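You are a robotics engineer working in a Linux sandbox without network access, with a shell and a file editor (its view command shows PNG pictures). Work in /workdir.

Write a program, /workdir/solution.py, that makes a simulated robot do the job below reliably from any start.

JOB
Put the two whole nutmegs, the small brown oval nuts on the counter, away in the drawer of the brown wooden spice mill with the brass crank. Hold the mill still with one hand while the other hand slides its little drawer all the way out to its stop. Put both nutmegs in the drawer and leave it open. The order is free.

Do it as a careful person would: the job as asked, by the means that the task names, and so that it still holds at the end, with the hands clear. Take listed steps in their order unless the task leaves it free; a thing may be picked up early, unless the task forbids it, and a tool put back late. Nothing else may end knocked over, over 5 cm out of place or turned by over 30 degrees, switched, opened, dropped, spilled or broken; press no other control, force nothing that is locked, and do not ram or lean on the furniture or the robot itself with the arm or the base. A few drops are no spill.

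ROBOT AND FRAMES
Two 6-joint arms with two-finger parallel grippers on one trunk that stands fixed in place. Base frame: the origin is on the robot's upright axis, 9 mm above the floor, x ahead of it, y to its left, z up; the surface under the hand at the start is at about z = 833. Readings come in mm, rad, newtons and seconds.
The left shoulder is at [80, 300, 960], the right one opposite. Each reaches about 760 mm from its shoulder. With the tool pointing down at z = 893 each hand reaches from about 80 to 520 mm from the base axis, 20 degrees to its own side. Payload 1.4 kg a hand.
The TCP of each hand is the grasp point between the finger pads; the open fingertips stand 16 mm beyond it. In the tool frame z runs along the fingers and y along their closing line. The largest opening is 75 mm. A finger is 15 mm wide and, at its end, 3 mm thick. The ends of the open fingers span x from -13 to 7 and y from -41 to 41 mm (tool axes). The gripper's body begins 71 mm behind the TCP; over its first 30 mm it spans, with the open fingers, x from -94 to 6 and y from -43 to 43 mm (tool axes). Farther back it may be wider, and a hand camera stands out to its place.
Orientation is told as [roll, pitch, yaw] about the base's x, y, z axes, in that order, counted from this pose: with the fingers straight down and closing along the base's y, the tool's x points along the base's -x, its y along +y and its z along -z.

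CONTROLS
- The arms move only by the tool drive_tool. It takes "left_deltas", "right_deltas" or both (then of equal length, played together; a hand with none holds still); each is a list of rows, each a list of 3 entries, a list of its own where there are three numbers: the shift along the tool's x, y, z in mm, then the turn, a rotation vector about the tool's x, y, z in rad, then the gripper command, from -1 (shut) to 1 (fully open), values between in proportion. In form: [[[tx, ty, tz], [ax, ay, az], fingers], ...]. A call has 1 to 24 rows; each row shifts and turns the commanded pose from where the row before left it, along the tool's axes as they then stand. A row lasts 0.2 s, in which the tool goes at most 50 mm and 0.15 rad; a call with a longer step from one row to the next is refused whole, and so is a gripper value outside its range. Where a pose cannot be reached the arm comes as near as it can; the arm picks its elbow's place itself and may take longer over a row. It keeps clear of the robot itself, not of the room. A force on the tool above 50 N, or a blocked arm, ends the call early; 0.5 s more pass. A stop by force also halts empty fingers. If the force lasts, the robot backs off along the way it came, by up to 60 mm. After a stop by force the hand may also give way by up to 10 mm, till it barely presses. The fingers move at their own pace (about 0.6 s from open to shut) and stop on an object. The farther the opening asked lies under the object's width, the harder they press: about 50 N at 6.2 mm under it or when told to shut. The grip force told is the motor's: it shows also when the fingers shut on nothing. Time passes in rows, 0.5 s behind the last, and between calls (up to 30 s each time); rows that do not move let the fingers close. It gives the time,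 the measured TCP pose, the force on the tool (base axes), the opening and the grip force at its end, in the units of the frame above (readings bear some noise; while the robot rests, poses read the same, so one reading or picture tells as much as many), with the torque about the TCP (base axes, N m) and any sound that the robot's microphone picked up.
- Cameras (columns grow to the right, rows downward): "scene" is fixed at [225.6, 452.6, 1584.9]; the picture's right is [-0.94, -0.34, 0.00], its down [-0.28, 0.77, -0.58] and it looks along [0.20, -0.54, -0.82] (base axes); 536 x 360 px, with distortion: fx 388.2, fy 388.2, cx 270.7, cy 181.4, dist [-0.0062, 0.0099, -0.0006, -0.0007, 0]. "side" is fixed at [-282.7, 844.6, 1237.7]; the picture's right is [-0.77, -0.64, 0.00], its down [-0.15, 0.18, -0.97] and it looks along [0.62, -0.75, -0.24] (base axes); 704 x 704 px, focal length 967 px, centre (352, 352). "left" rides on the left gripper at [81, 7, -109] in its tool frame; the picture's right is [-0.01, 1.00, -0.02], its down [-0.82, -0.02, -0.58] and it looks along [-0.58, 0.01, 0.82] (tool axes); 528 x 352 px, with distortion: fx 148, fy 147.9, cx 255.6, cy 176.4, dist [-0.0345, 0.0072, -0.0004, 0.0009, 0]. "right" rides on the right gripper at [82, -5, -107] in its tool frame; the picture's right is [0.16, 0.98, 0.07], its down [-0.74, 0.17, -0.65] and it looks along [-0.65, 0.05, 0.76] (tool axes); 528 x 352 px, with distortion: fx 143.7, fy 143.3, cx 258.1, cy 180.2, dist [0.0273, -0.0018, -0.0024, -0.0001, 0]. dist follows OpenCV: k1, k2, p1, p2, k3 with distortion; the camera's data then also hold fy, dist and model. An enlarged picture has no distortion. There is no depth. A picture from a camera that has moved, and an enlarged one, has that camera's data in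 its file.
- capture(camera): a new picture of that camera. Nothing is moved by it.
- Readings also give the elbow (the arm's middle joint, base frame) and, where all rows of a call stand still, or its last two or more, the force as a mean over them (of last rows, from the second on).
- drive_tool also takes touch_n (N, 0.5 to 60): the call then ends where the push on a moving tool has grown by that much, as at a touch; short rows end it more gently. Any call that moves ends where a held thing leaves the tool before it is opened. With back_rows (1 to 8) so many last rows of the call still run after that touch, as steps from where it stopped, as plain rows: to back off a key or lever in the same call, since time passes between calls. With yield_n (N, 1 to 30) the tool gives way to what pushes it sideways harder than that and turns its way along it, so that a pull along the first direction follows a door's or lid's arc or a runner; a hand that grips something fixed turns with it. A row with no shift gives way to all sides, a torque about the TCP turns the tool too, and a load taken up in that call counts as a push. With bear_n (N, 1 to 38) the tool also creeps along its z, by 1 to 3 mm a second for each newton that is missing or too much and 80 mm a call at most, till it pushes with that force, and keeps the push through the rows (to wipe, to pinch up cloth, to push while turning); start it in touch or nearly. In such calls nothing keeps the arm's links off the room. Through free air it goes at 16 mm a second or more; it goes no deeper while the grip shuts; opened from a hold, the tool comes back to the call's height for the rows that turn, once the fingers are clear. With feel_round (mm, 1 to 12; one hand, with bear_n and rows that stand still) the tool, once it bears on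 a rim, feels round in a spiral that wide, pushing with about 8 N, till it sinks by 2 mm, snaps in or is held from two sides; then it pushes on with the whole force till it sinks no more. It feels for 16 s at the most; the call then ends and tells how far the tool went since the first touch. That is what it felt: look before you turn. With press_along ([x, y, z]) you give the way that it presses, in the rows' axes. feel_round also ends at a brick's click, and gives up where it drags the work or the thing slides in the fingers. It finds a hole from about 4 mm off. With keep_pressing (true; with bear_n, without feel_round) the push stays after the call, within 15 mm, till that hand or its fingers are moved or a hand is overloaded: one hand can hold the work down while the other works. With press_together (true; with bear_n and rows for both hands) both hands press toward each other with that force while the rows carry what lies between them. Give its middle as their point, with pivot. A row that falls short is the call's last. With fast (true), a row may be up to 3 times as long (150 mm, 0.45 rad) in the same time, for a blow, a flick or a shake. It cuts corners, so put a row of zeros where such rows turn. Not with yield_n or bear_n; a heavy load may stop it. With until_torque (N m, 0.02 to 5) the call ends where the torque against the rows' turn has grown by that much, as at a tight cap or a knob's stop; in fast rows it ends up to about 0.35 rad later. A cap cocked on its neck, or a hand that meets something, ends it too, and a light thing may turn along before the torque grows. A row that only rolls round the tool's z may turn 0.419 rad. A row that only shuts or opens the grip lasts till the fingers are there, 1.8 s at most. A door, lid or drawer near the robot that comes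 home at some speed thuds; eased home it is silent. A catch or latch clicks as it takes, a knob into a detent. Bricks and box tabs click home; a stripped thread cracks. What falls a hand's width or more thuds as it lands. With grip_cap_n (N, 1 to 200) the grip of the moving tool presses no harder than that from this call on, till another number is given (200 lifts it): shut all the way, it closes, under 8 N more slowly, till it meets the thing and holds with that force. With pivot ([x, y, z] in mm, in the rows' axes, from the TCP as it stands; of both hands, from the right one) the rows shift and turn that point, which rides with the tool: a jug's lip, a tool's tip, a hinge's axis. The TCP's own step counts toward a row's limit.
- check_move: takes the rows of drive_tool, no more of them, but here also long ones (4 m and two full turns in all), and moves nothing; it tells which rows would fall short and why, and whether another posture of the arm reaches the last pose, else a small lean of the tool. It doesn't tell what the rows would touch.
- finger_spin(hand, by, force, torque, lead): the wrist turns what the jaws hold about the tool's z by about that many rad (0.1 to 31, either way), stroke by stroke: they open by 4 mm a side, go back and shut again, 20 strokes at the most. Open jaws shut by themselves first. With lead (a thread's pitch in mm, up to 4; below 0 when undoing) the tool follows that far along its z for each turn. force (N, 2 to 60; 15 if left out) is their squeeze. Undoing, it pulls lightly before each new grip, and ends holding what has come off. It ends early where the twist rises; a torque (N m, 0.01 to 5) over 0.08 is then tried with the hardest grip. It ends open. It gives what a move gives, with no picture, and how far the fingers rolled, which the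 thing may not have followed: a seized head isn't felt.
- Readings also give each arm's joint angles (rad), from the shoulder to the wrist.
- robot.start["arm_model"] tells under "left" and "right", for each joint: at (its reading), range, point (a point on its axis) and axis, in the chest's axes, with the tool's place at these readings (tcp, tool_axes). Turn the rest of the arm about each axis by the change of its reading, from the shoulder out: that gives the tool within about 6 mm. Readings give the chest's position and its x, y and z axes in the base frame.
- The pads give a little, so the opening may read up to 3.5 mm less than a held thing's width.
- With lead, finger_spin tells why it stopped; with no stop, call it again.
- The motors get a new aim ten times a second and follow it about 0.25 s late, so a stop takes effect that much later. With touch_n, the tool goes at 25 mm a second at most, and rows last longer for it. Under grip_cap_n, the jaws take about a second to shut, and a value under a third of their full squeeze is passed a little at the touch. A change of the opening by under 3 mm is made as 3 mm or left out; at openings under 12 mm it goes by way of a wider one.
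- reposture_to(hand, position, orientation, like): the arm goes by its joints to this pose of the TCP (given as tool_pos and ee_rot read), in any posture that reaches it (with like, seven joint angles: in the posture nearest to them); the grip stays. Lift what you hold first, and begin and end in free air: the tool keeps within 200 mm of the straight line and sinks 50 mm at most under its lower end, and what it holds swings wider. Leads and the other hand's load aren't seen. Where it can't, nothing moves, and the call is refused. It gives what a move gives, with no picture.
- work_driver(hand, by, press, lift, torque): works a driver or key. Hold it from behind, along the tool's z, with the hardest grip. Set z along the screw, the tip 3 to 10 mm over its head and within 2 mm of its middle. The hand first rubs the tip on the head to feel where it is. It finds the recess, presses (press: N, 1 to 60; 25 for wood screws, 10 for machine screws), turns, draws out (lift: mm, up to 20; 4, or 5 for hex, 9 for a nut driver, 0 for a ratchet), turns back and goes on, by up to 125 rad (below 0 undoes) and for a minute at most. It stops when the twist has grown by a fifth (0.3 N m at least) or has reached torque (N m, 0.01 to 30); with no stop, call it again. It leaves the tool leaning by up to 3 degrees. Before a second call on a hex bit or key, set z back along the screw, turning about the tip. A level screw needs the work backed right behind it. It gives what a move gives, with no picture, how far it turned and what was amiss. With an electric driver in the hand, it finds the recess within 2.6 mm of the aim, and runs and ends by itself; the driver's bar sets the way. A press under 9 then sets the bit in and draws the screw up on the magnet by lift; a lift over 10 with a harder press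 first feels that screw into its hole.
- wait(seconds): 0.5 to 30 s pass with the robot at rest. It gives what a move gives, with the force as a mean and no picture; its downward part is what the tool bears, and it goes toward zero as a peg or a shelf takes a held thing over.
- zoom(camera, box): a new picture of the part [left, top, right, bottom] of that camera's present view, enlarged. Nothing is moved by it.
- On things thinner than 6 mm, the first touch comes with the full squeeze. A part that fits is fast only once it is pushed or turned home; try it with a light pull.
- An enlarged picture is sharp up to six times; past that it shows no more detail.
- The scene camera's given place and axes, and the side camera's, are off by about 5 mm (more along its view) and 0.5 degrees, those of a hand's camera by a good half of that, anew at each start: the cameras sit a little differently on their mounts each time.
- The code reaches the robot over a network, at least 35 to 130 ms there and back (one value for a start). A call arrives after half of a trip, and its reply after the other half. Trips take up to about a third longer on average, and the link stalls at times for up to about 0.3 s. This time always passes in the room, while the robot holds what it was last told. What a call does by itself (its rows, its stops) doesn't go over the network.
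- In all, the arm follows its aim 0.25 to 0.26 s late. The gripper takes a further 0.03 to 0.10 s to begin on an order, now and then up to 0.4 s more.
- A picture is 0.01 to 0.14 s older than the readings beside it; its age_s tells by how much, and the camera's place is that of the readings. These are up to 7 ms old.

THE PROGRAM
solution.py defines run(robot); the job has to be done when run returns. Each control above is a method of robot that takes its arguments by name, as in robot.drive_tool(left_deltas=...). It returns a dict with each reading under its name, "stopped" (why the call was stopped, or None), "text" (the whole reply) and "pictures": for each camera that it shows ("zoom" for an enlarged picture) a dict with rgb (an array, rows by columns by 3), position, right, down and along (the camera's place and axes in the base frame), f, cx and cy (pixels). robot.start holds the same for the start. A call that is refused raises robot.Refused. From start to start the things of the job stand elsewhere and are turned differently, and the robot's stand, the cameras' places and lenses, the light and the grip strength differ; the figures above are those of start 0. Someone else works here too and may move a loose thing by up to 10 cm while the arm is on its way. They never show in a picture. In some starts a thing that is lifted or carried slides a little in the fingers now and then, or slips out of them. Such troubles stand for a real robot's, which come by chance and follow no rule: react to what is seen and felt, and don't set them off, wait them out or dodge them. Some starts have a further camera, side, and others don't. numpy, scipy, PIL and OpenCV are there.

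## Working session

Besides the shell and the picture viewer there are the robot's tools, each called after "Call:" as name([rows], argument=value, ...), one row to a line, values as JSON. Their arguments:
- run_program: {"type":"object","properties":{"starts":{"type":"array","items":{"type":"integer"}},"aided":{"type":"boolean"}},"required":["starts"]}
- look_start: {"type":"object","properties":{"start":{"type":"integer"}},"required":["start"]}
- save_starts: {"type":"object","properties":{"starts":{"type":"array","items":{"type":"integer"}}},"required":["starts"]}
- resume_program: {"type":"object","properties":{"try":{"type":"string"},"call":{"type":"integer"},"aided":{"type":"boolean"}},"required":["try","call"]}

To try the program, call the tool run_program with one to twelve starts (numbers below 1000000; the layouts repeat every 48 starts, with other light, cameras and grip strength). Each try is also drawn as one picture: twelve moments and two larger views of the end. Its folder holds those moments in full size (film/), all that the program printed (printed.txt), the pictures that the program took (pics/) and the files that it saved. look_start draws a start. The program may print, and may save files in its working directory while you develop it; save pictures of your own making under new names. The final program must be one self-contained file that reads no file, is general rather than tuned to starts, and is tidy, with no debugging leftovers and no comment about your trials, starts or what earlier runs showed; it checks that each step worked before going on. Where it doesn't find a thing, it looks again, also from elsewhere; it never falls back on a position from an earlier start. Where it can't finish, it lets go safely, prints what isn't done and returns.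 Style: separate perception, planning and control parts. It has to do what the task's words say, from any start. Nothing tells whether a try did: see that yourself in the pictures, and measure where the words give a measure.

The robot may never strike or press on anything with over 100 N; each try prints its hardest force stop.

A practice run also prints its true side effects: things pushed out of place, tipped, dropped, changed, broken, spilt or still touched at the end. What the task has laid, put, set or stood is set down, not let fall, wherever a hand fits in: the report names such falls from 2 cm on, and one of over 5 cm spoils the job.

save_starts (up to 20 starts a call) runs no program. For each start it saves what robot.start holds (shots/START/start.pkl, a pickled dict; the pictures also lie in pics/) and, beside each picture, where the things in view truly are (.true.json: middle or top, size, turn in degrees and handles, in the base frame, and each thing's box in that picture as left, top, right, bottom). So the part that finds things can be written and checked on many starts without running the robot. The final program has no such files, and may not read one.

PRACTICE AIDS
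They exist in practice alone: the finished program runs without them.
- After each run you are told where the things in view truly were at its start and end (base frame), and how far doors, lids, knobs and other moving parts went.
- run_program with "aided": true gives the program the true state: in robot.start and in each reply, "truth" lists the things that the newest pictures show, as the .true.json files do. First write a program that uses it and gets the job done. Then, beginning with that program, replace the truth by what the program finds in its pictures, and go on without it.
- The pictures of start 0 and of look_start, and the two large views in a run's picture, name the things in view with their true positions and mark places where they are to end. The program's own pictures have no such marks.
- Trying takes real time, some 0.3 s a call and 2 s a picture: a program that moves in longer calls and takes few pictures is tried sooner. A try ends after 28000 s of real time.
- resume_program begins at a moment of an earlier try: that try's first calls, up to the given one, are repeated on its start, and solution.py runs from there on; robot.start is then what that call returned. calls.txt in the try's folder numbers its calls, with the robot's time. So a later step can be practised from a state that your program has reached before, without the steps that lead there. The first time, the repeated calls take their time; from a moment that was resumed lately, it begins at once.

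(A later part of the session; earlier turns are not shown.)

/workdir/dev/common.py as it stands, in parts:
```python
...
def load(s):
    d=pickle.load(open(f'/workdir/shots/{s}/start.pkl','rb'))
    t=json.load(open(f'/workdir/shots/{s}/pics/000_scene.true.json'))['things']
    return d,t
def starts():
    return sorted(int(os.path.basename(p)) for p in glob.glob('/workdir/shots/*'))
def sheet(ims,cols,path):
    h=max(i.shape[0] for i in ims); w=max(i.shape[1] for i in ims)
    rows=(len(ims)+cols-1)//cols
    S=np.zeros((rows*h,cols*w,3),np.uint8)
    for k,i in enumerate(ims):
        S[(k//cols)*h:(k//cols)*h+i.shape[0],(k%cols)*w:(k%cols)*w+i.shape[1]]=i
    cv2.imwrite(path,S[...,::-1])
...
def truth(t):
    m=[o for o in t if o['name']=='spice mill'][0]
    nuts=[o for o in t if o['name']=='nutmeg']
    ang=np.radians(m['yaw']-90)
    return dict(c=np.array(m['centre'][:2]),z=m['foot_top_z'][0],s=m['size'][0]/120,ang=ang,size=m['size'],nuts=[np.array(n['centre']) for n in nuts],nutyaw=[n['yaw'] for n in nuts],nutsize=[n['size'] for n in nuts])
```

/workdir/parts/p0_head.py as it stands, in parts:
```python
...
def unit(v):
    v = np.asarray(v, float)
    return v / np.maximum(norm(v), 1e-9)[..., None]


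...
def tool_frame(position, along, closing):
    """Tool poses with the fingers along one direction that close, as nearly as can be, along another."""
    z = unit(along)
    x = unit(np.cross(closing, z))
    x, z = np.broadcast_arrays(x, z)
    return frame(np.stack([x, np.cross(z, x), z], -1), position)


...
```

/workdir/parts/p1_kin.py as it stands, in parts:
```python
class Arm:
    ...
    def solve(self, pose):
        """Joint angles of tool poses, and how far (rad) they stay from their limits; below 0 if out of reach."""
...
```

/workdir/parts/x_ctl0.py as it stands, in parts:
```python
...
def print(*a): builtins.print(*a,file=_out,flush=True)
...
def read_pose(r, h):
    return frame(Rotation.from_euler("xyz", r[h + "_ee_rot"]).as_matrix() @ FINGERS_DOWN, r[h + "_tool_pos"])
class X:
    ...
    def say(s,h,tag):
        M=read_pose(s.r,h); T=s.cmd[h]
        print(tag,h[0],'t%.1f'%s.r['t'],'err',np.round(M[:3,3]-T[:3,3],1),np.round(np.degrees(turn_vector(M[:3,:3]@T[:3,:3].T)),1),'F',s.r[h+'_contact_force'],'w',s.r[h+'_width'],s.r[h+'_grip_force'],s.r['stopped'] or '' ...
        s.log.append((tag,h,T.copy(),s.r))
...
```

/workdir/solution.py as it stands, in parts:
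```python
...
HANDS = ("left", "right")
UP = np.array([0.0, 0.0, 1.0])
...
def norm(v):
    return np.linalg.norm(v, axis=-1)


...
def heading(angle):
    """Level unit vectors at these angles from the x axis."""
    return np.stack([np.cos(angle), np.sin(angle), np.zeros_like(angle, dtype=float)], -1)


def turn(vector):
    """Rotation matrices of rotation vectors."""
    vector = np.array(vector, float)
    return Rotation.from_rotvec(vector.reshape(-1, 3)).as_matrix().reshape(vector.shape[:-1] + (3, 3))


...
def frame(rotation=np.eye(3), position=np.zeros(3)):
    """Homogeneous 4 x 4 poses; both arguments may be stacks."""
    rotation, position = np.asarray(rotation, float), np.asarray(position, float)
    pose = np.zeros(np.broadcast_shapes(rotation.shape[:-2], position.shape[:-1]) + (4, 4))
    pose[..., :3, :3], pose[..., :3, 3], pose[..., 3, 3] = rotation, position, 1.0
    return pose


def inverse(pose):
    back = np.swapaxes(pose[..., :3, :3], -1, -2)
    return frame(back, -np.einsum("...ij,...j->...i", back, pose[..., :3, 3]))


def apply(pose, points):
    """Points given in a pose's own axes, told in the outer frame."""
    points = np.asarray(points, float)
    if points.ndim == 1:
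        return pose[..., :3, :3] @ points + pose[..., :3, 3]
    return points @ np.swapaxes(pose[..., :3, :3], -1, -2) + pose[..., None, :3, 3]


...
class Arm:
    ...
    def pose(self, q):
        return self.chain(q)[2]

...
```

View /workdir/pics/z.png

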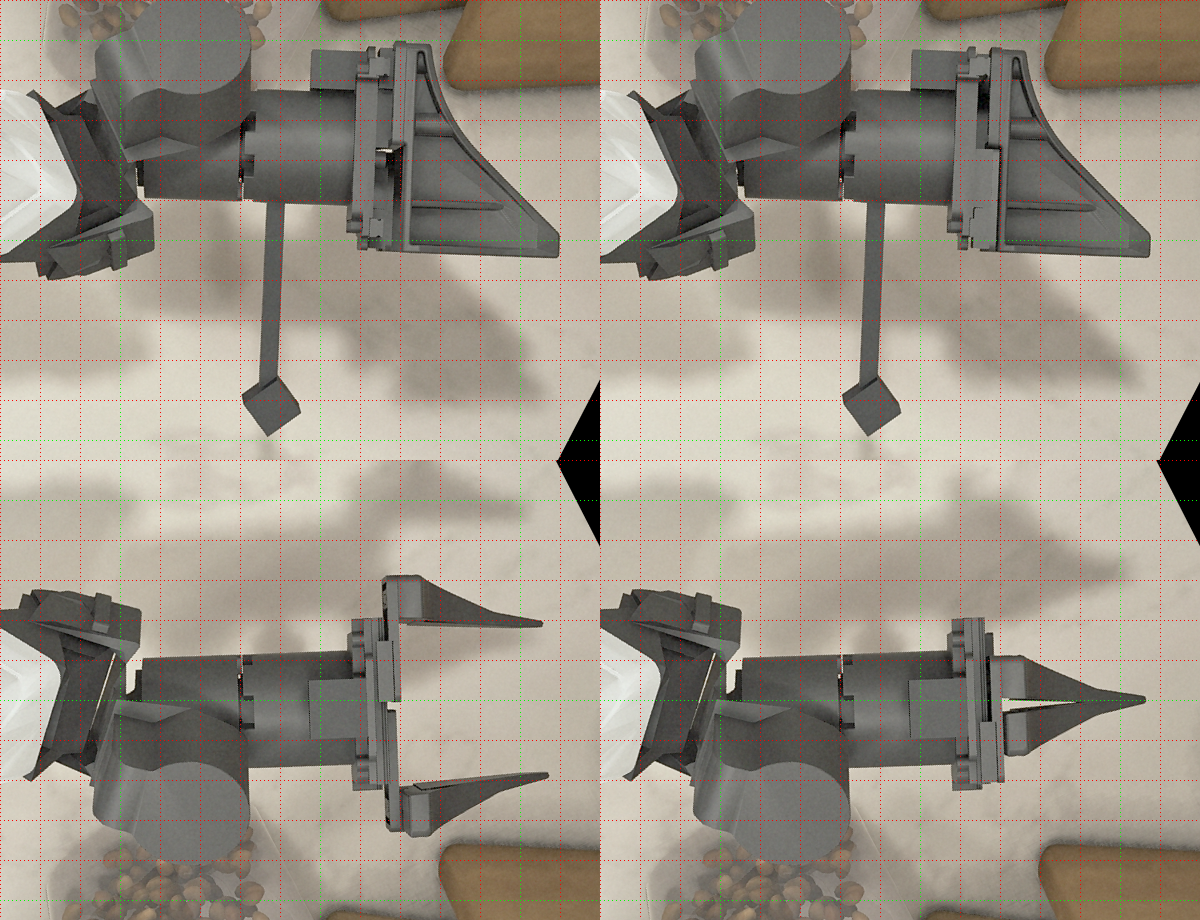

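View /workdir/pics/z2.png

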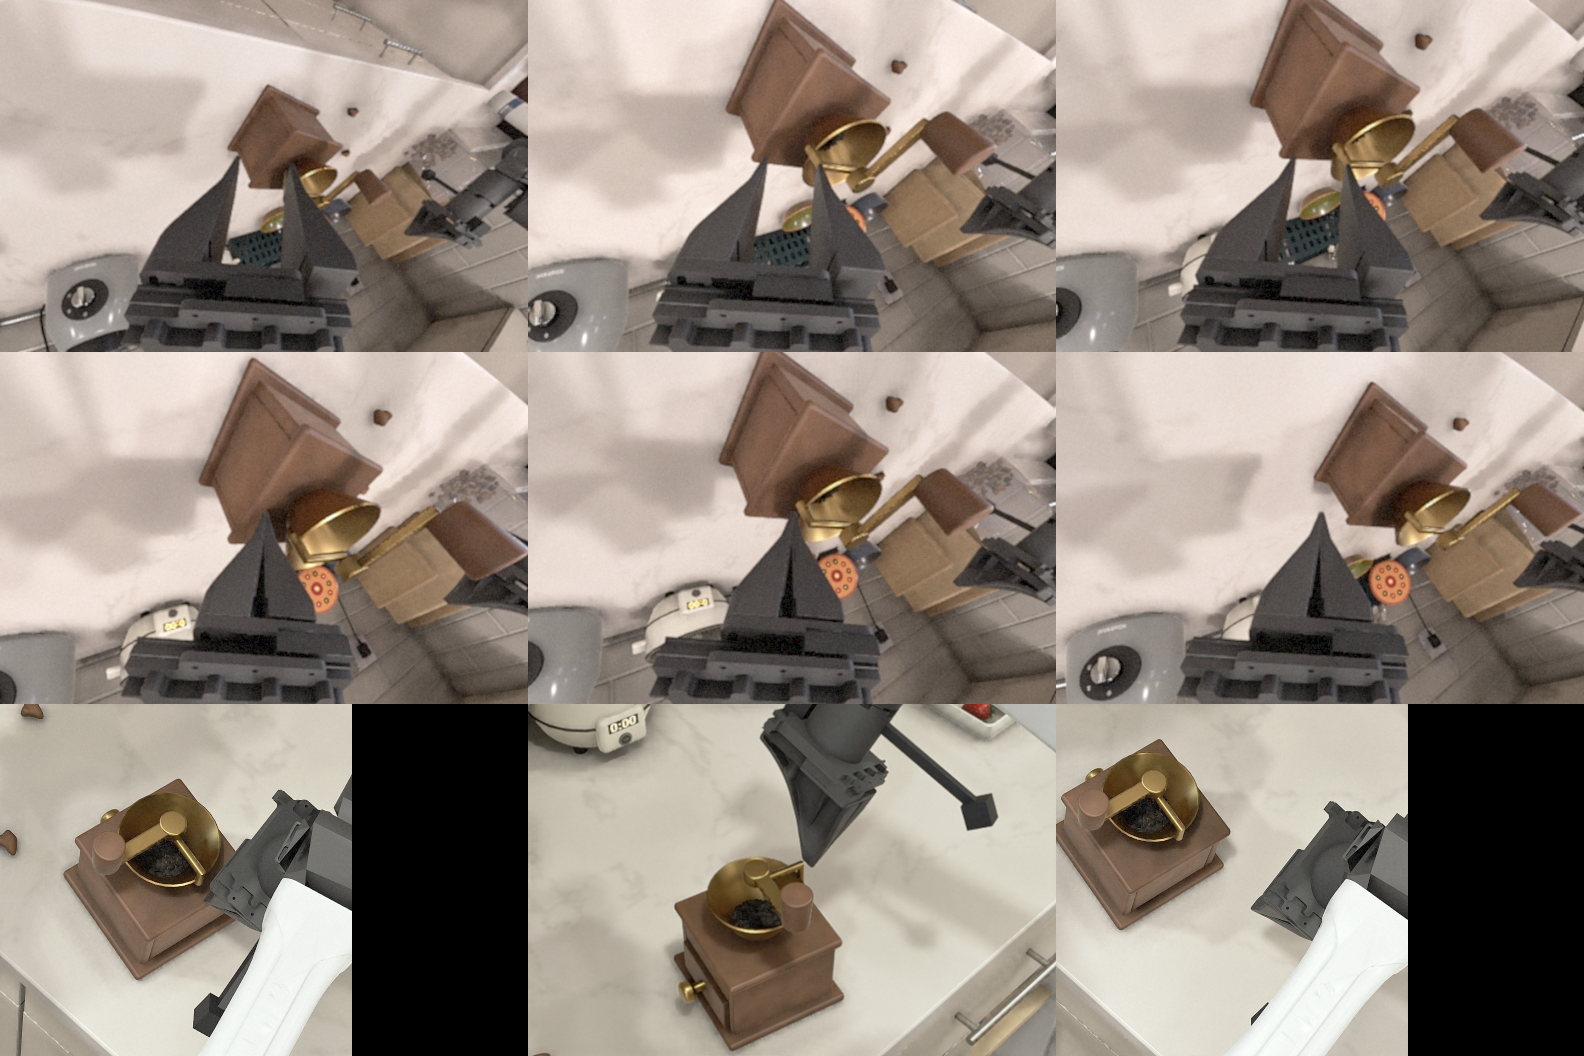

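```bash
cd /workdir
cat > parts/p2_shapes.py <<'E'

# ----------------------------------------------------------------------------------------------
# Shapes of the mill and of the robot
# ----------------------------------------------------------------------------------------------

@dataclass
class Block:
    """A box with rounded edges."""
    low: tuple
    high: tuple
    edge: float = 1.0

    def corners(self):
        ends = np.array([np.add(self.low, self.edge), np.subtract(self.high, self.edge)])
        return np.array([[x, y, z] for x in ends[:, 0] for y in ends[:, 1] for z in ends[:, 2]])

    def distance(self, points):
        beyond = np.maximum(np.subtract(self.low, points), np.subtract(points, self.high)) + self.edge
        return norm(np.maximum(beyond, 0)) + np.minimum(beyond.max(-1), 0) - self.edge


@dataclass
class Cone:
    """A cut cone with rounded edges that runs from its foot along one of the axes."""
    foot: tuple
    axis: int
    length: float
    radii: tuple
    edge: float = 1.0

    def corners(self):
        ring = np.roll(heading(np.arange(32) * np.pi / 16), self.axis + 1, -1)
        ends = (self.edge, self.length - self.edge)
        return np.concatenate([self.foot + np.eye(3)[self.axis] * end + (radius - self.edge) * ring
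                               for end, radius in zip(ends, self.radii)])

    def distance(self, points):
        local = np.roll(np.subtract(points, self.foot), -self.axis - 1, -1)
        slope = (self.radii[1] - self.radii[0]) / self.length
        radius = self.radii[0] + slope * np.clip(local[..., 2], 0, self.length)
        beyond = np.stack([(norm(local[..., :2]) - radius) / np.hypot(1, slope),
                           np.maximum(-local[..., 2], local[..., 2] - self.length)], -1)
        return norm(np.maximum(beyond, 0)) + np.minimum(beyond.max(-1), 0)


# The mill at its nominal size, in its own axes: x out along the drawer, z up from its foot.
MILL = {
    "plinth": Block((-60, -60, 0), (60, 60, 8), 3.0),
    "case": Block((-52, -52, 6), (52, 52, 80), 1.0),
    "lid": Block((-56, -56, 78), (56, 56, 86), 3.0),
    "hopper": Cone((0, 0, 86), 2, 36, (23, 43), 0.7),
    "post": Block((-46, -3, 118), (-41, 3, 141), 1.0),
    "bar": Block((-46, -3, 135), (0, 3, 141), 1.0),
    "hub": Cone((0, 0, 141), 2, 12, (11, 11), 1.5),
    "crank": Block((-6, 0, 146), (6, 65, 152), 1.5),
    "handle": Cone((0, 65, 152), 2, 35, (10, 12), 2.0),
    "front": Block((49, -41, 10), (55, 41, 50), 1.5),
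    "stem": Cone((54, 0, 30), 0, 15, (4.5, 4.5), 0.5),
    "knob": Cone((68, 0, 30), 0, 10, (10, 10), 3.0),
}

E
cat > parts/p3_view.py <<'E'

# ----------------------------------------------------------------------------------------------
# Perception
# ----------------------------------------------------------------------------------------------

def ramp(value, low, high):
    """0 at low, 1 at high, straight between them."""
    return np.clip((value - low) / (high - low), 0.0, 1.0)


def sample(image, pixels):
    """Image values at fractional pixel places."""
    places = np.asarray(pixels, np.float32).reshape(-1, 2)
    rows = np.zeros((-(-max(len(places), 1) // 512) * 512, 2), np.float32)
    rows[:len(places)] = np.clip(places, -9, 9999)
    values = cv2.remap(image, rows.reshape(-1, 512, 2), None, cv2.INTER_LINEAR, borderMode=cv2.BORDER_REPLICATE)
    return values.reshape((-1,) + image.shape[2:])[:len(places)].reshape(pixels.shape[:-1] + image.shape[2:])


class View:
    """A picture with its camera's geometry."""

    def __init__(self, picture):
        axes = np.array([picture["right"], picture["down"], picture["along"]]).T
        self.pose = frame(Rotation.from_matrix(axes).as_matrix(), picture["position"])
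        self.focal = np.array([picture["f"], picture.get("fy", picture["f"])])
        self.middle = np.array([picture["cx"], picture["cy"]]) - 0.5
        self.dist = np.array(picture.get("dist", np.zeros(5)), float)
        self.rgb = cv2.GaussianBlur(np.asarray(picture["rgb"], np.float32), (0, 0), 0.7)
        self.size = np.array(self.rgb.shape[1::-1])

    def pixels(self, local):
        """Pixels of points given in the camera's axes."""
        flat = local[..., :2] / np.maximum(local[..., 2:], 1e-3)
        x, y = np.moveaxis(np.clip(flat, -2.5, 2.5), -1, 0)
        k1, k2, p1, p2, k3 = self.dist
        r2 = np.minimum(x * x + y * y, 6.0)
        bent = flat * (1 + r2 * (k1 + r2 * (k2 + r2 * k3)))[..., None]
        bent += np.stack([2 * p1 * x * y + p2 * (r2 + 2 * x * x), p1 * (r2 + 2 * y * y) + 2 * p2 * x * y], -1)
        return self.middle + self.focal * bent

    def project(self, points):
        return self.pixels((np.asarray(points, float) - self.pose[:3, 3]) @ self.pose[:3, :3])

    def shows(self, pixels, border=1):
        return np.all((pixels >= border) & (pixels <= self.size - 1 - border), -1)

E
cat > dev/lib.py <<'E'
from common import *
import sys, time
np.set_printoptions(precision=2,suppress=True,linewidth=170)
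open('/workdir/dev/sol.py','w').write(''.join(open(f).read() for f in sorted(glob.glob('/workdir/parts/p*.py'))))
from sol import *
import sol
E
cat > dev/a.py <<'E'
from lib import *
import collections
print(collections.Counter((c,p.get('model'),p['rgb'].shape) for s in starts() for c,p in load(s)[0]['pictures'].items()))
for s in starts()[:12]:
    d,t=load(s)
    for h in HANDS[:1]:
        p=d['pictures'][h]; T=frame(Rotation.from_euler("xyz", d[h + "_ee_rot"]).as_matrix() @ np.diag([-1,1,-1.]), d[h + "_tool_pos"])
        C=inverse(T)@View(p).pose
        print(s,p['f'],p['dist'],C[:3,3],C[:3,2])
ims=[]
for s,k in ((37,1),(6,1),(21,0),(0,0)):
    o=pickle.load(open(f'../runs/004_start{s}/z.pkl','rb'))
    v=View(o[k][1]['pictures']['zoom']); T=truth(load(s)[1])
    M=frame(turn(UP*T['ang']),[*T['c'],T['z']])
    im=(255*(v.rgb/255)**.7).astype(np.uint8)
    for n,p in MILL.items():
        px=v.project(apply(M,T['s']*replace(p,edge=0).corners()))
        cv2.polylines(im,[(cv2.convexHull(px.astype('f'))*16).astype(np.int32)],True,(0,255,0),1,16,4)
    ims.append(im)
sheet(ims[:2],2,'../pics/z.png')
E
cd dev; python3 a.py
```

```text
Counter({('scene', 'radial', (360, 536, 3)): 56, ('right', 'radial', (352, 528, 3)): 56, ('left', 'radial', (352, 528, 3)): 56, ('side', None, (704, 704, 3)): 55})
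0 148.0 [-0.03  0.01 -0.    0.    0.  ] [  81.03    6.89 -107.98] [-0.58  0.    0.81]
1 140.8 [-0.04  0.01  0.   -0.    0.  ] [  88.15    7.7  -108.45] [-0.65 -0.05  0.76]
2 130.6 [ 0.01  0.    0.   -0.    0.  ] [  79.98   13.56 -105.1 ] [-0.61 -0.12  0.79]
3 260.8 [-0.02 -0.02  0.    0.    0.  ] [  81.92    6.55 -106.2 ] [-0.66 -0.12  0.74]
4 204.7 [-0.02 -0.01  0.    0.    0.  ] [  82.27    4.26 -107.04] [-0.56 -0.06  0.82]
5 143.1 [-0.02  0.01  0.    0.    0.  ] [  84.37    7.59 -106.95] [-0.67 -0.11  0.74]
6 173.8 [ 0. -0.  0.  0.  0.] [  86.1     9.26 -107.  ] [-0.66 -0.08  0.75]
7 191.9 [ 0.03 -0.02  0.    0.    0.  ] [  78.45    3.6  -108.12] [-0.61 -0.05  0.79]
8 158.8 [ 0.01  0.01 -0.    0.    0.  ] [  83.5     3.46 -107.93] [-0.65 -0.05  0.76]
9 160.1 [-0.03  0.01  0.   -0.    0.  ] [  78.49    7.38 -107.7 ] [-0.56 -0.09  0.82]
10 160.1 [ 0.01  0.   -0.    0.    0.  ] [  89.48    4.82 -109.43] [-0.58 -0.05  0.81]
11 175.4 [ 0.02 -0.01 -0.   -0.    0.  ] [  77.91    2.94 -105.62] [-0.62 -0.02  0.79]
```

View /workdir/pics/z.png

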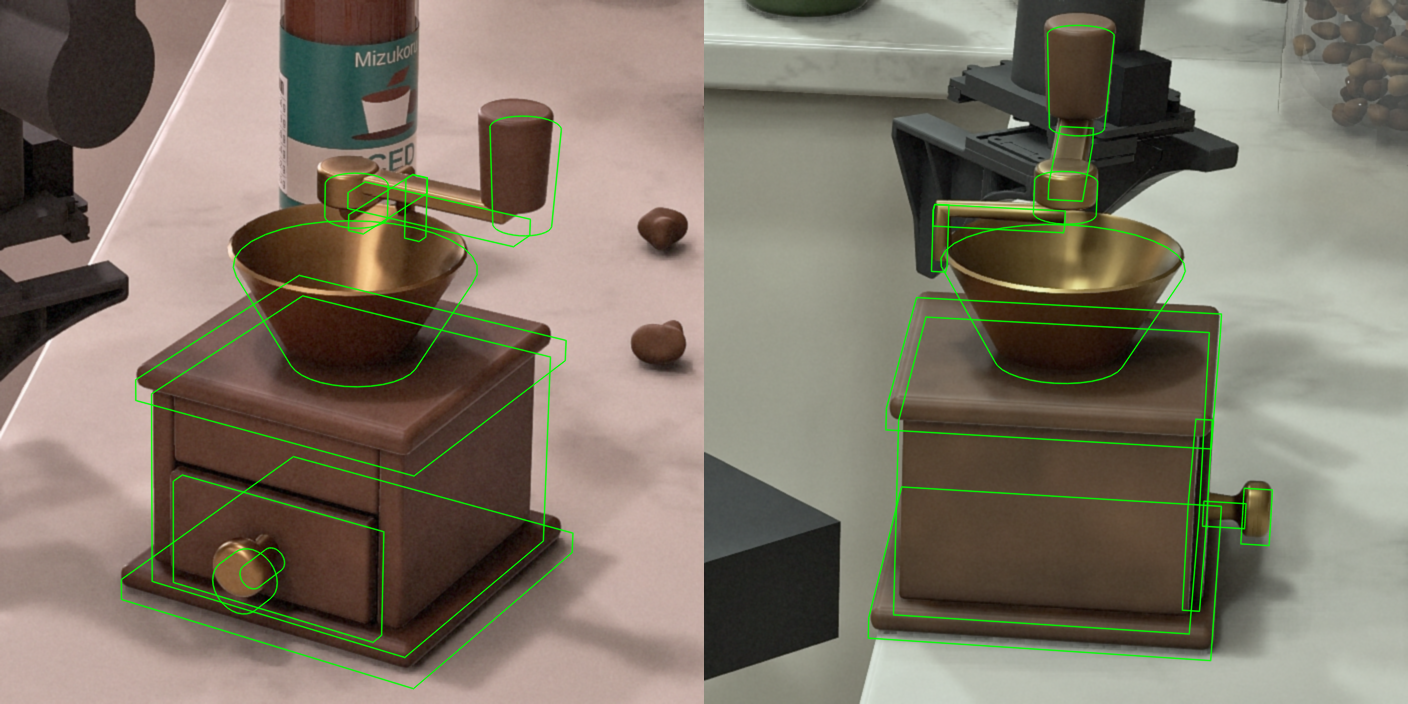

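```bash
cd /workdir/dev; cat > a.py <<'E'
from lib import *
def white(rgb):
    p=rgb[::3,::3].reshape(-1,3); v=p.min(1)
    lo,hi=np.percentile(v,[65,92]); return np.median(p[(v>=lo)&(v<=hi)],0)
rows={}
for s in starts():
    d,t=load(s); T=truth(t); M=frame(turn(UP*T['ang']),[*T['c'],T['z']])
    for c in ('scene','side'):
        if c not in d['pictures']: continue
        v=View(d['pictures'][c]); w=white(v.rgb)
        e=apply(inverse(M),v.pose[:3,3]); k=np.argmax(abs(e[:2])); f=np.zeros(3); f[k]=52*np.sign(e[k]); f[2]=52
        g=np.array([38*np.sign(e[0]),38*np.sign(e[1]),86])
        P={'face':v.project(apply(M,T['s']*f)),'lid':v.project(apply(M,T['s']*g)),'hop':v.project(apply(M,T['s']*(np.r_[-unit(e[:2])*36,112])))}
        tt=json.load(open(f'../shots/{s}/pics/000_{c}.true.json'))['things']
        for o in tt:
            if o['name']=='nutmeg' and 'box' in o: P['nut']=np.reshape(o['box'],(2,2)).mean(0)-.5
        for n,px in P.items():
            c_=sample(v.rgb,px[None])[0]/w
            rows.setdefault(n,[]).append([c_.mean(),np.log(c_[0]/c_[1]),np.log(c_[1]/c_[2]),np.log(c_[0]/c_[2])])
        rows.setdefault('white',[]).append([w.mean(),np.log(w[0]/w[1]),np.log(w[1]/w[2]),0])
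for n,r in rows.items():
    print(n,len(r)); print(np.percentile(r,[1,5,15,25,50,75,85,95],axis=0).T)
print(np.percentile([load(s)[0]['pictures'][h]['f'] for s in starts() for h in HANDS],[0,25,50,75,100]))
E
python3 a.py
```

```text
face 111
[[ 0.06  0.11  0.17  0.19  0.25  0.28  0.3   0.39]
 [-0.04  0.24  0.33  0.36  0.41  0.46  0.47  0.53]
 [-0.08  0.12  0.22  0.26  0.32  0.41  0.46  0.56]
 [-0.11  0.38  0.56  0.63  0.73  0.86  0.93  1.01]]
lid 111
[[ 0.13  0.2   0.23  0.26  0.3   0.35  0.37  0.46]
 [-0.07  0.02  0.27  0.32  0.37  0.42  0.45  0.5 ]
 [-0.11  0.01  0.14  0.21  0.27  0.36  0.41  0.48]
 [-0.17  0.04  0.43  0.52  0.67  0.77  0.84  0.94]]
hop 111
[[ 0.13  0.15  0.23  0.26  0.37  0.55  0.74  0.97]
 [-0.03  0.1   0.21  0.24  0.3   0.36  0.4   0.5 ]
 [-0.05  0.2   0.51  0.55  0.68  0.88  1.01  1.38]
 [-0.07  0.31  0.76  0.82  0.98  1.2   1.37  1.93]]
nut 111
[[0.1  0.15 0.2  0.24 0.28 0.32 0.34 0.36]
 [0.25 0.28 0.31 0.32 0.36 0.41 0.43 0.49]
 [0.1  0.21 0.24 0.27 0.33 0.41 0.48 0.6 ]
 [0.43 0.53 0.57 0.6  0.68 0.8  0.91 1.06]]
white 111
[[118.78 131.68 143.72 149.94 161.78 176.75 182.72 198.45]
 [ -0.04  -0.03  -0.     0.02   0.06   0.09   0.11   0.14]
 [ -0.04  -0.02   0.01   0.03   0.06   0.1    0.12   0.17]
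 [  0.     0.     0.     0.     0.     0.     0.     0.  ]]
[125.4  146.45 159.35 181.07 260.8 ]
```

```bash
cd /workdir; cat >> parts/p2_shapes.py <<'E'
DRAWER = ("front", "stem", "knob", "tray")
WOOD = ("plinth", "case", "lid", "handle", "front", "tray")


@dataclass(frozen=True)
class Mill:
    """Where the mill stands, how large it is against its nominal size, and how far (nominal mm) its drawer is out."""
    pose: np.ndarray
    scale: float
    slide: float = 0.0

    def world(self, points):
        return apply(self.pose, self.scale * np.asarray(points, float))

    def local(self, points):
        return (points - self.pose[:3, 3]) @ self.pose[:3, :3] / self.scale

    def shift_of(self, name):
        return np.array([self.slide if name in DRAWER else 0.0, 0.0, 0.0])

    def changed(self, step):
        """Shifted and turned along its own axes, grown, and with the drawer moved."""
        return Mill(self.pose @ frame(turn(step[3:6]), step[:3]), self.scale + step[6], self.slide + step[7])

E
sed -i 's/^    "stem": Cone/    "tray": Block((-32, -37, 11), (50, 37, 46), 1.0),\n    "stem": Cone/' parts/p2_shapes.py
python3 - <<'E'
p='/workdir/parts/p3_view.py'
s=open(p).read()
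s=s.replace('''        self.size = np.array(self.rgb.shape[1::-1])
''','''        self.size = np.array(self.rgb.shape[1::-1])
        self.doubt = np.repeat(doubt, 3)
        self.clear = np.ones(self.rgb.shape[:2], np.float32)
        dots = self.rgb[::3, ::3].reshape(-1, 3)
        dim, bright = np.percentile(dots.min(1), [70, 93])
        self.white = np.median(dots[(dots.min(1) >= dim) & (dots.min(1) <= bright)], 0)
        self.tone = (self.rgb + 3) / (self.white + 3)
        red, green, blue = np.moveaxis(np.log(self.tone), -1, 0)
        self.brown = (ramp(red - blue, 0.2, 0.42) * ramp(red - green, 0.04, 0.16)
                      * ramp(red - green, 0.95, 0.7)).astype(np.float32)
        self.wood = (self.brown * ramp(red - green, 0.14, 0.27) * ramp(green, -0.5, -0.85)).astype(np.float32)
''').replace('def __init__(self, picture):','def __init__(self, picture, doubt=(6.0, 0.009)):')
s+='''
@dataclass
class Outline:
    """Visible outline points of the mill's parts, in the mill's own axes."""
    points: np.ndarray
    normals: np.ndarray
    names: np.ndarray
    outer: np.ndarray

    def keep(self, which):
        return Outline(self.points[which], self.normals[which], self.names[which], self.outer[which])


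def mill_outline(mill, eye, spacing=4.0):
    """The mill's outline against the room, and that of brass against wood, as seen from a place."""
    eye = mill.local(eye)
    points, normals, names, fans = [], [], [], {}
    for name, part in MILL.items():
        corners = part.corners() + mill.shift_of(name)
        centre = corners.mean(0)
        rays = (corners - eye) @ tool_frame(eye, centre - eye, [0.31, 0.17, -0.93])[:3, :3]
        flat = rays[:, :2] / np.maximum(rays[:, 2:], 1.0)
        ring = corners[cv2.convexHull(flat.astype(np.float32), returnPoints=False)[:, 0]]
        sides = np.roll(ring, -1, 0) - ring
        outward = unit(np.cross(sides, ring - eye))
        outward *= np.sign(np.sum(outward * (ring - centre), -1))[:, None]
        ends = np.cumsum(norm(sides))
        along = np.arange(spacing / 2, ends[-1], spacing)
        k = np.searchsorted(ends, along)
        points.append(ring[k] + sides[k] - unit(sides[k]) * (ends[k] - along)[:, None] + part.edge * outward[k])
        normals.append(outward[k])
        names += [name] * len(k)
        fans[name] = outward, centre, norm(corners - centre).max() + part.edge
    points, normals, names = np.concatenate(points), np.concatenate(normals), np.array(names)
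    rays = points + 1.5 * normals - eye
    seen, outer, on_wood = np.ones(len(points), bool), np.ones(len(points), bool), np.zeros(len(points), bool)
    for name, (outward, centre, radius) in fans.items():
        part = MILL[name]
        k = np.flatnonzero(((rays @ outward.T).max(1) < part.edge + 0.5) & (names != name))
        way = unit(rays[k])
        ranges = (way @ (centre - eye))[:, None] + np.linspace(-radius, radius, 25)
        depth = part.distance(eye - mill.shift_of(name) + ranges[..., None] * way[:, None])
        nearest = ranges[np.arange(len(k)), np.maximum(depth, 0).argmin(1)]
        seen[k] &= (nearest > norm(rays[k])) & (part.distance(points[k] - mill.shift_of(name)) > 1.0)
        outer[k] = False
        on_wood[k] |= name in WOOD
    return Outline(points, normals, names, outer).keep(seen & (outer | (on_wood != np.isin(names, WOOD))))


def place_outline(view, mill, outline, pose):
    """Pixels of outline points, their outward directions there, and the pixels to a nominal mm."""
    to_camera = inverse(pose)
    pixels = view.pixels(apply(to_camera, mill.world(outline.points)))
    tangents = unit(np.cross(outline.normals, outline.points - mill.local(pose[:3, 3])))
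    out, on = (view.pixels(apply(to_camera, mill.world(outline.points + step))) - pixels
               for step in (outline.normals, tangents))
    across = unit(on[:, ::-1] * [1, -1])
    gain = np.sum(out * across, -1)
    return pixels, across * np.sign(gain)[:, None], np.maximum(np.abs(gain), 1e-3)


def match_edges(view, mill, pose, reach):
    """For each outline point in view, the likeliest edge with the mill's colour on its inner side."""
    outline = mill_outline(mill, pose[:3, 3])
    pixels, across, gain = place_outline(view, mill, outline, pose)
    usable = view.shows(pixels, 3) & (sample(view.clear, pixels) > 0.9)
    outline, pixels, across, gain = outline.keep(usable), pixels[usable], across[usable], gain[usable]
    span = np.clip(reach * gain, 2.0, 45.0)
    steps = np.arange(-np.ceil(span.max(initial=2)) - 4, np.ceil(span.max(initial=2)) + 5)
    line = pixels[:, None] + steps[:, None] * across[:, None]
    band = line + np.array([-1.2, 0, 1.2])[:, None, None, None] * (across[:, ::-1] * [1, -1])[:, None]
    slope = norm(np.gradient(sample(view.tone, band).mean(0), axis=1))
    brown = ndimage.uniform_filter1d(sample(view.brown, band).mean(0), 3, axis=1)
    merit = np.tanh(slope / 0.09) * np.roll(brown, 2, 1) * (1 - 0.7 * np.roll(brown, -3, 1))
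    merit *= (slope >= np.roll(slope, 1, 1)) & (slope >= np.roll(slope, -1, 1)) & (np.abs(steps) <= span[:, None])
    merit *= sample(view.clear, line) > 0.9
    rows = np.arange(len(pixels))
    best = np.clip((merit * np.exp(-(steps / span[:, None]) ** 2)).argmax(1), 1, len(steps) - 2)
    before, peak, after = (slope[rows, best + k] for k in (-1, 0, 1))
    offset = steps[best] + np.clip((after - before) / np.maximum(4 * peak - 2 * before - 2 * after, 1e-6), -0.5, 0.5)
    return outline, pixels + offset[:, None] * across, across, gain, merit[rows, best]


@dataclass
class Fit:
    """A fitted mill, the corrected camera poses, and for each picture the share and number of matched points."""
    mill: Mill
    poses: list
    shares: np.ndarray
    counts: np.ndarray


def fit_mill(views, mill, doubt, reaches=(14, 10, 7, 5, 3.5, 2.5), first=None):
    """Fit the mill's outline to the edges in pictures; mill and cameras each give way by their doubt."""
    sigma = np.concatenate([doubt] + [view.doubt for view in views])
    state = np.zeros(len(sigma)) if first is None else first / np.maximum(sigma, 1e-9)

    def unpack(x):
        step = x * sigma
        return mill.changed(step), [view.pose @ frame(turn(part[3:]), part[:3])
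                                    for view, part in zip(views, step[8:].reshape(-1, 6))]

    def misses(x):
        moved, poses = unpack(x)
        found = []
        for view, pose, (outline, edges, across, gain, _) in zip(views, poses, matches):
            points = outline.points + np.outer(np.isin(outline.names, DRAWER), [moved.slide - now.slide, 0, 0])
            pixels = view.pixels(apply(inverse(pose), moved.world(points)))
            found.append(np.sum((pixels - edges) * across, -1) / np.hypot(gain, 0.7))
        return found

    for reach in reaches:
        now, poses = unpack(state)
        matches = [match_edges(view, now, pose, reach) for view, pose in zip(views, poses)]
        merit = np.concatenate([match[-1] for match in matches])
        start, miss = state, np.concatenate(misses(state))
        slopes = np.stack([(np.concatenate(misses(state + 1e-3 * e)) - miss) / 1e-3 if s else 0 * miss
                           for e, s in zip(np.eye(len(state)), sigma)], -1)
        for _ in range(6):
            weight = 0.5 * merit / (1 + ((miss + slopes @ (state - start)) / (0.4 * reach)) ** 2) ** 2
            weighted = slopes.T * weight * (2.5 / reach) ** 2
            state = np.linalg.solve(weighted @ slopes + np.eye(len(state)), weighted @ (slopes @ start - miss))
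    good = [(np.abs(miss) < 1.3) & (match[-1] > 0.08) for miss, match in zip(misses(state), matches)]
    return Fit(*unpack(state), np.array([g.sum() / max(len(g), 1) for g in good]), np.array([g.sum() for g in good]))

'''
open(p,'w').write(s)
E
cat >> dev/lib.py <<'E'
def tmill(s):
    T=truth(load(s)[1]); return Mill(frame(turn(UP*T['ang']),[*T['c'],T['z']]),(T['size'][0]/120+T['size'][2]/142.2)/2)
def draw(v,mill,pose=None,k=1):
    pose=v.pose if pose is None else pose
    im=cv2.resize((255*(v.rgb/255)**.7*(0.7+0.3*v.clear[...,None]*np.array([1,1,0])+np.array([0,0,.3]))).astype(np.uint8),None,fx=k,fy=k,interpolation=cv2.INTER_CUBIC)
    o=mill_outline(mill,pose[:3,3]); px=place_outline(v,mill,o,pose)[0]
    for p,ou in zip(px,o.outer):
        if abs(p).max()<5000: cv2.circle(im,tuple((((p+.5)*k-.5)*16).astype(int)),14,(0,255,0) if ou else (0,255,255),-1,16,4)
    return im
E
cat > dev/calib.py <<'E'
from lib import *
names='ph ce lw l0 l1 r0 r1 hz p0 p1 b0 b1 bw hr h0 h1 cw c0 c1 cl hy g0 g1 gr0 gr1 fx fw f0 f1 sr k0 k1 kr kz pe le'.split()
x0=np.array([8,52,56,78,86,23,43,122,-46,-41,135,141,3,11,141,153,6,146,152,65,65,152,187,10,12,55,41,10,50,4.5,68,78,10,30,3,3.])
def build(x):
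    p=dict(zip(names,x)); g=lambda k:p[k]
    MILL.update({"plinth":Block((-60,-60,0),(60,60,g('ph')),g('pe')),"case":Block((-g('ce'),-g('ce'),6),(g('ce'),g('ce'),82),1.),
    "lid":Block((-g('lw'),-g('lw'),g('l0')),(g('lw'),g('lw'),g('l1')),g('le')),"hopper":Cone((0,0,g('l1')),2,g('hz')-g('l1'),(g('r0'),g('r1')),.7),
    "post":Block((g('p0'),-g('bw'),118),(g('p1'),g('bw'),g('b1'))),"bar":Block((g('p0'),-g('bw'),g('b0')),(0,g('bw'),g('b1'))),
    "hub":Cone((0,0,g('h0')),2,g('h1')-g('h0'),(g('hr'),)*2,1.5),"crank":Block((-g('cw'),0,g('c0')),(g('cw'),g('cl'),g('c1')),1.5),
    "handle":Cone((0,g('hy'),g('g0')),2,g('g1')-g('g0'),(g('gr0'),g('gr1')),2.),"front":Block((47,-g('fw'),g('f0')),(g('fx'),g('fw'),g('f1')),1.5),
    "stem":Cone((52,0,g('kz')),0,g('k0')-51,(g('sr'),)*2,.5),"knob":Cone((g('k0'),0,g('kz')),0,g('k1')-g('k0'),(g('kr'),)*2,3.)})
data=[]
for s in (0,37,6,21):
    for c,R in pickle.load(open(f'../runs/004_start{s}/z.pkl','rb')):
        if (s,c) not in((0,'side'),(21,'side')): data.append([View(R['pictures']['zoom']),tmill(s)])
for l in pickle.load(open('../runs/006_start2/log.pkl','rb')):
    if l[0]=='g': data.append([View(l[3]['pictures']['zoom']),Mill(frame(turn(UP*np.radians(78)),[530,-43,863]),tmill(2).scale)])
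for s in range(48):
    d=load(s)[0]
    for c in ('scene','side'):
        if c in d['pictures']:
            v=View(d['pictures'][c]); m=tmill(s)
            if v.focal[0]/norm(v.pose[:3,3]-m.pose[:3,3])>0.55: data.append([v,m])
x=x0.copy()
for it in range(4):
    build(x); H=np.eye(len(x))/4; b=H@(x0-x); used=0; sh=[]
    for v,m in data:
        F=fit_mill([v],m,np.array([1,1,1,0,0,.01,.003,0])); sh.append(F.shares[0])
        if F.shares[0]<0.5: continue
        used+=1
        o,e,ac,gain,mer=match_edges(v,F.mill,F.poses[0],3.5)
        px=place_outline(v,F.mill,o,F.poses[0])[0]
        r=np.sum((e-px)*ac,1)/gain
        J=np.zeros((len(r),len(x)))
        def sup():
            out=np.zeros(len(r))
            for n,p in MILL.items():
                k=o.names==n
                if not k.any(): continue
                if isinstance(p,Cone):
                    t=np.clip((o.points[k][:,p.axis]-p.foot[p.axis])/p.length,0,1); d=(o.normals[k]@p.corners().T).reshape(-1,2,32).max(2)
                    out[k]=d[:,0]*(1-t)+d[:,1]*t+p.edge
                else: out[k]=(o.normals[k]@p.corners().T).max(1)+p.edge
            return out
        s0=sup()
        for j in range(len(x)):
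            build(x+0.05*np.eye(len(x))[j]); J[:,j]=(sup()-s0)/0.05
        build(x)
        N=np.c_[o.normals,np.cross(o.points,o.normals)[:,2]/100,np.sum(o.points*o.normals,1)/100]
        w=mer/(1+(r/1.5)**2)**2/(0.3+(0.8/gain)**2)
        A=np.linalg.inv((N.T*w)@N+np.diag([.01,.01,.01,1,1])); JN=(J.T*w)@N
        H+=(J.T*w)@J-JN@A@JN.T; b+=(J.T*w)@r-JN@A@((N.T*w)@r)
    x=x+np.linalg.solve(H,b); print(used,np.round(sh[:12],2),np.median(sh))
print({n:(round(float(a),1)) for n,a in zip(names,x)})
build(x)
ims=[]
for v,m in [data[k] for k in (2,4)]:
    F=fit_mill([v],m,np.array([1,1,1,0,0,.01,.003,0])); ims.append(draw(v,F.mill,F.poses[0]))
sheet(ims,2,'../pics/z.png')
E
cd dev; time python3 calib.py
```

```text
53 [0.79 0.69 0.67 0.85 0.73 0.81 0.81 0.73 0.88 0.34 0.78 0.84] 0.7320521112445717
52 [0.78 0.69 0.82 0.83 0.78 0.78 0.63 0.72 0.74 0.38 0.81 0.76] 0.7420299596696754
53 [0.87 0.82 0.85 0.92 0.88 0.87 0.75 0.8  0.87 0.36 0.89 0.87] 0.8272240891404316
53 [0.85 0.83 0.85 0.88 0.85 0.87 0.82 0.79 0.91 0.36 0.87 0.9 ] 0.8346009253903991
{'ph': 7.1, 'ce': 50.6, 'lw': 55.3, 'l0': 77.8, 'l1': 86.7, 'r0': 22.0, 'r1': 47.4, 'hz': 133.4, 'p0': -45.3, 'p1': -40.4, 'b0': 135.4, 'b1': 139.9, 'bw': 2.7, 'hr': 10.9, 'h0': 141.9, 'h1': 151.9, 'cw': 6.2, 'c0': 148.2, 'c1': 153.7, 'cl': 64.5, 'hy': 64.7, 'g0': 152.8, 'g1': 184.3, 'gr0': 11.0, 'gr1': 12.2, 'fx': 55.2, 'fw': 40.8, 'f0': 10.0, 'f1': 49.3, 'sr': 4.6, 'k0': 67.5, 'k1': 77.4, 'kr': 9.8, 'kz': 29.5, 'pe': 1.9, 'le': 3.7}
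real	0m19.494s
user	0m18.635s
sys	0m0.971s
```

View /workdir/pics/z.png

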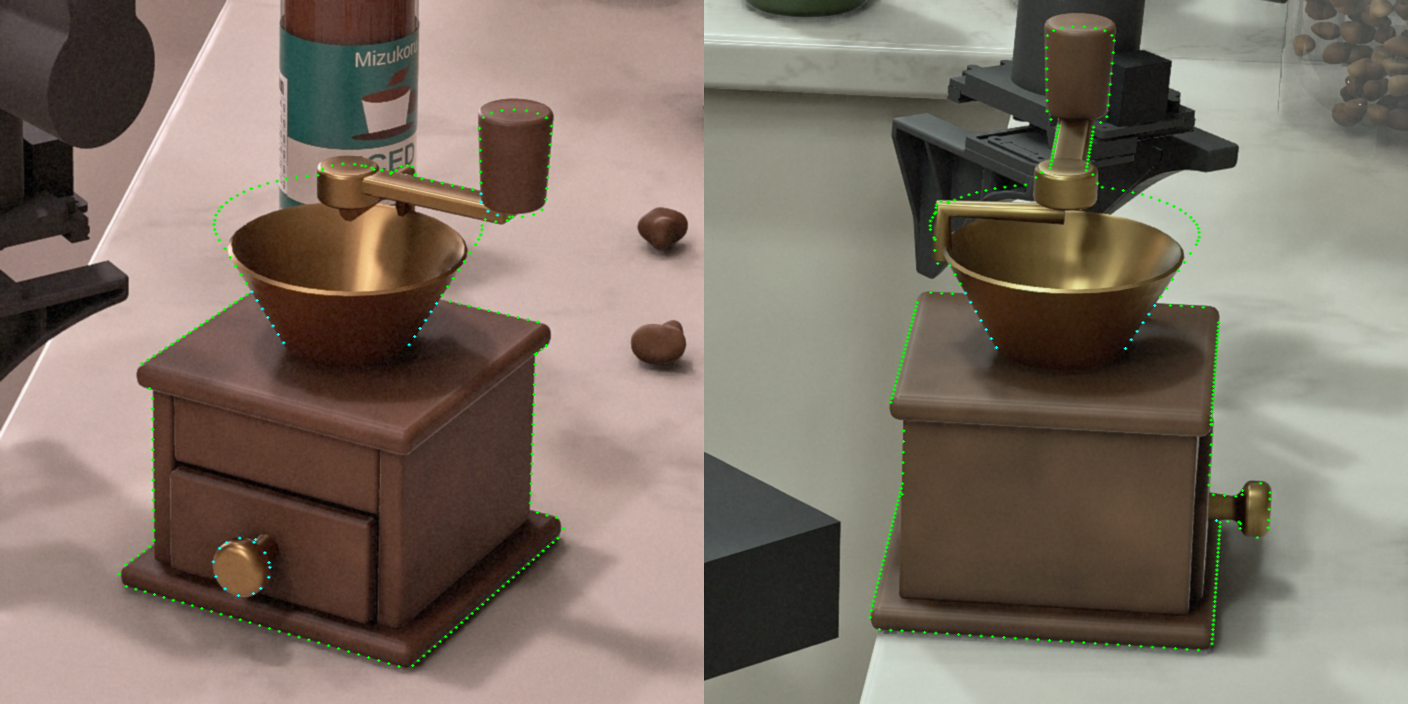

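```bash
cd /workdir/dev; python3 - <<'E'
s=open('calib.py').read()
s=s.replace("t=np.clip((o.points[k][:,p.axis]-p.foot[p.axis])/p.length,0,1);","p0=M0[n]; t=np.clip((o.points[k][:,p.axis]-p0.foot[p.axis])/p0.length,0,1);").replace("        def sup():","        M0=dict(MILL)\n        def sup():")
open('calib.py','w').write(s)
E
python3 calib.py
```

```text
53 [0.79 0.69 0.67 0.85 0.73 0.81 0.81 0.73 0.88 0.34 0.78 0.84] 0.7320521112445717
53 [0.95 0.74 0.93 0.98 0.92 0.96 0.84 0.89 0.97 0.37 0.94 0.89] 0.893598783801268
53 [0.95 0.76 0.94 0.98 0.93 0.95 0.86 0.9  0.97 0.38 0.94 0.89] 0.8986644627132032
53 [0.95 0.85 0.95 0.98 0.92 0.95 0.87 0.89 0.97 0.38 0.94 0.9 ] 0.9028144686039423
{'ph': 8.8, 'ce': 50.7, 'lw': 55.4, 'l0': 78.9, 'l1': 87.8, 'r0': 22.3, 'r1': 42.3, 'hz': 125.8, 'p0': -45.4, 'p1': -40.4, 'b0': 136.7, 'b1': 141.3, 'bw': 2.7, 'hr': 10.9, 'h0': 144.0, 'h1': 156.3, 'cw': 6.1, 'c0': 149.4, 'c1': 155.6, 'cl': 64.7, 'hy': 64.9, 'g0': 155.6, 'g1': 190.0, 'gr0': 10.9, 'gr1': 12.8, 'fx': 55.4, 'fw': 41.0, 'f0': 10.0, 'f1': 50.2, 'sr': 4.7, 'k0': 67.9, 'k1': 77.6, 'kr': 9.9, 'kz': 30.4, 'pe': 3.1, 'le': 3.5}
```

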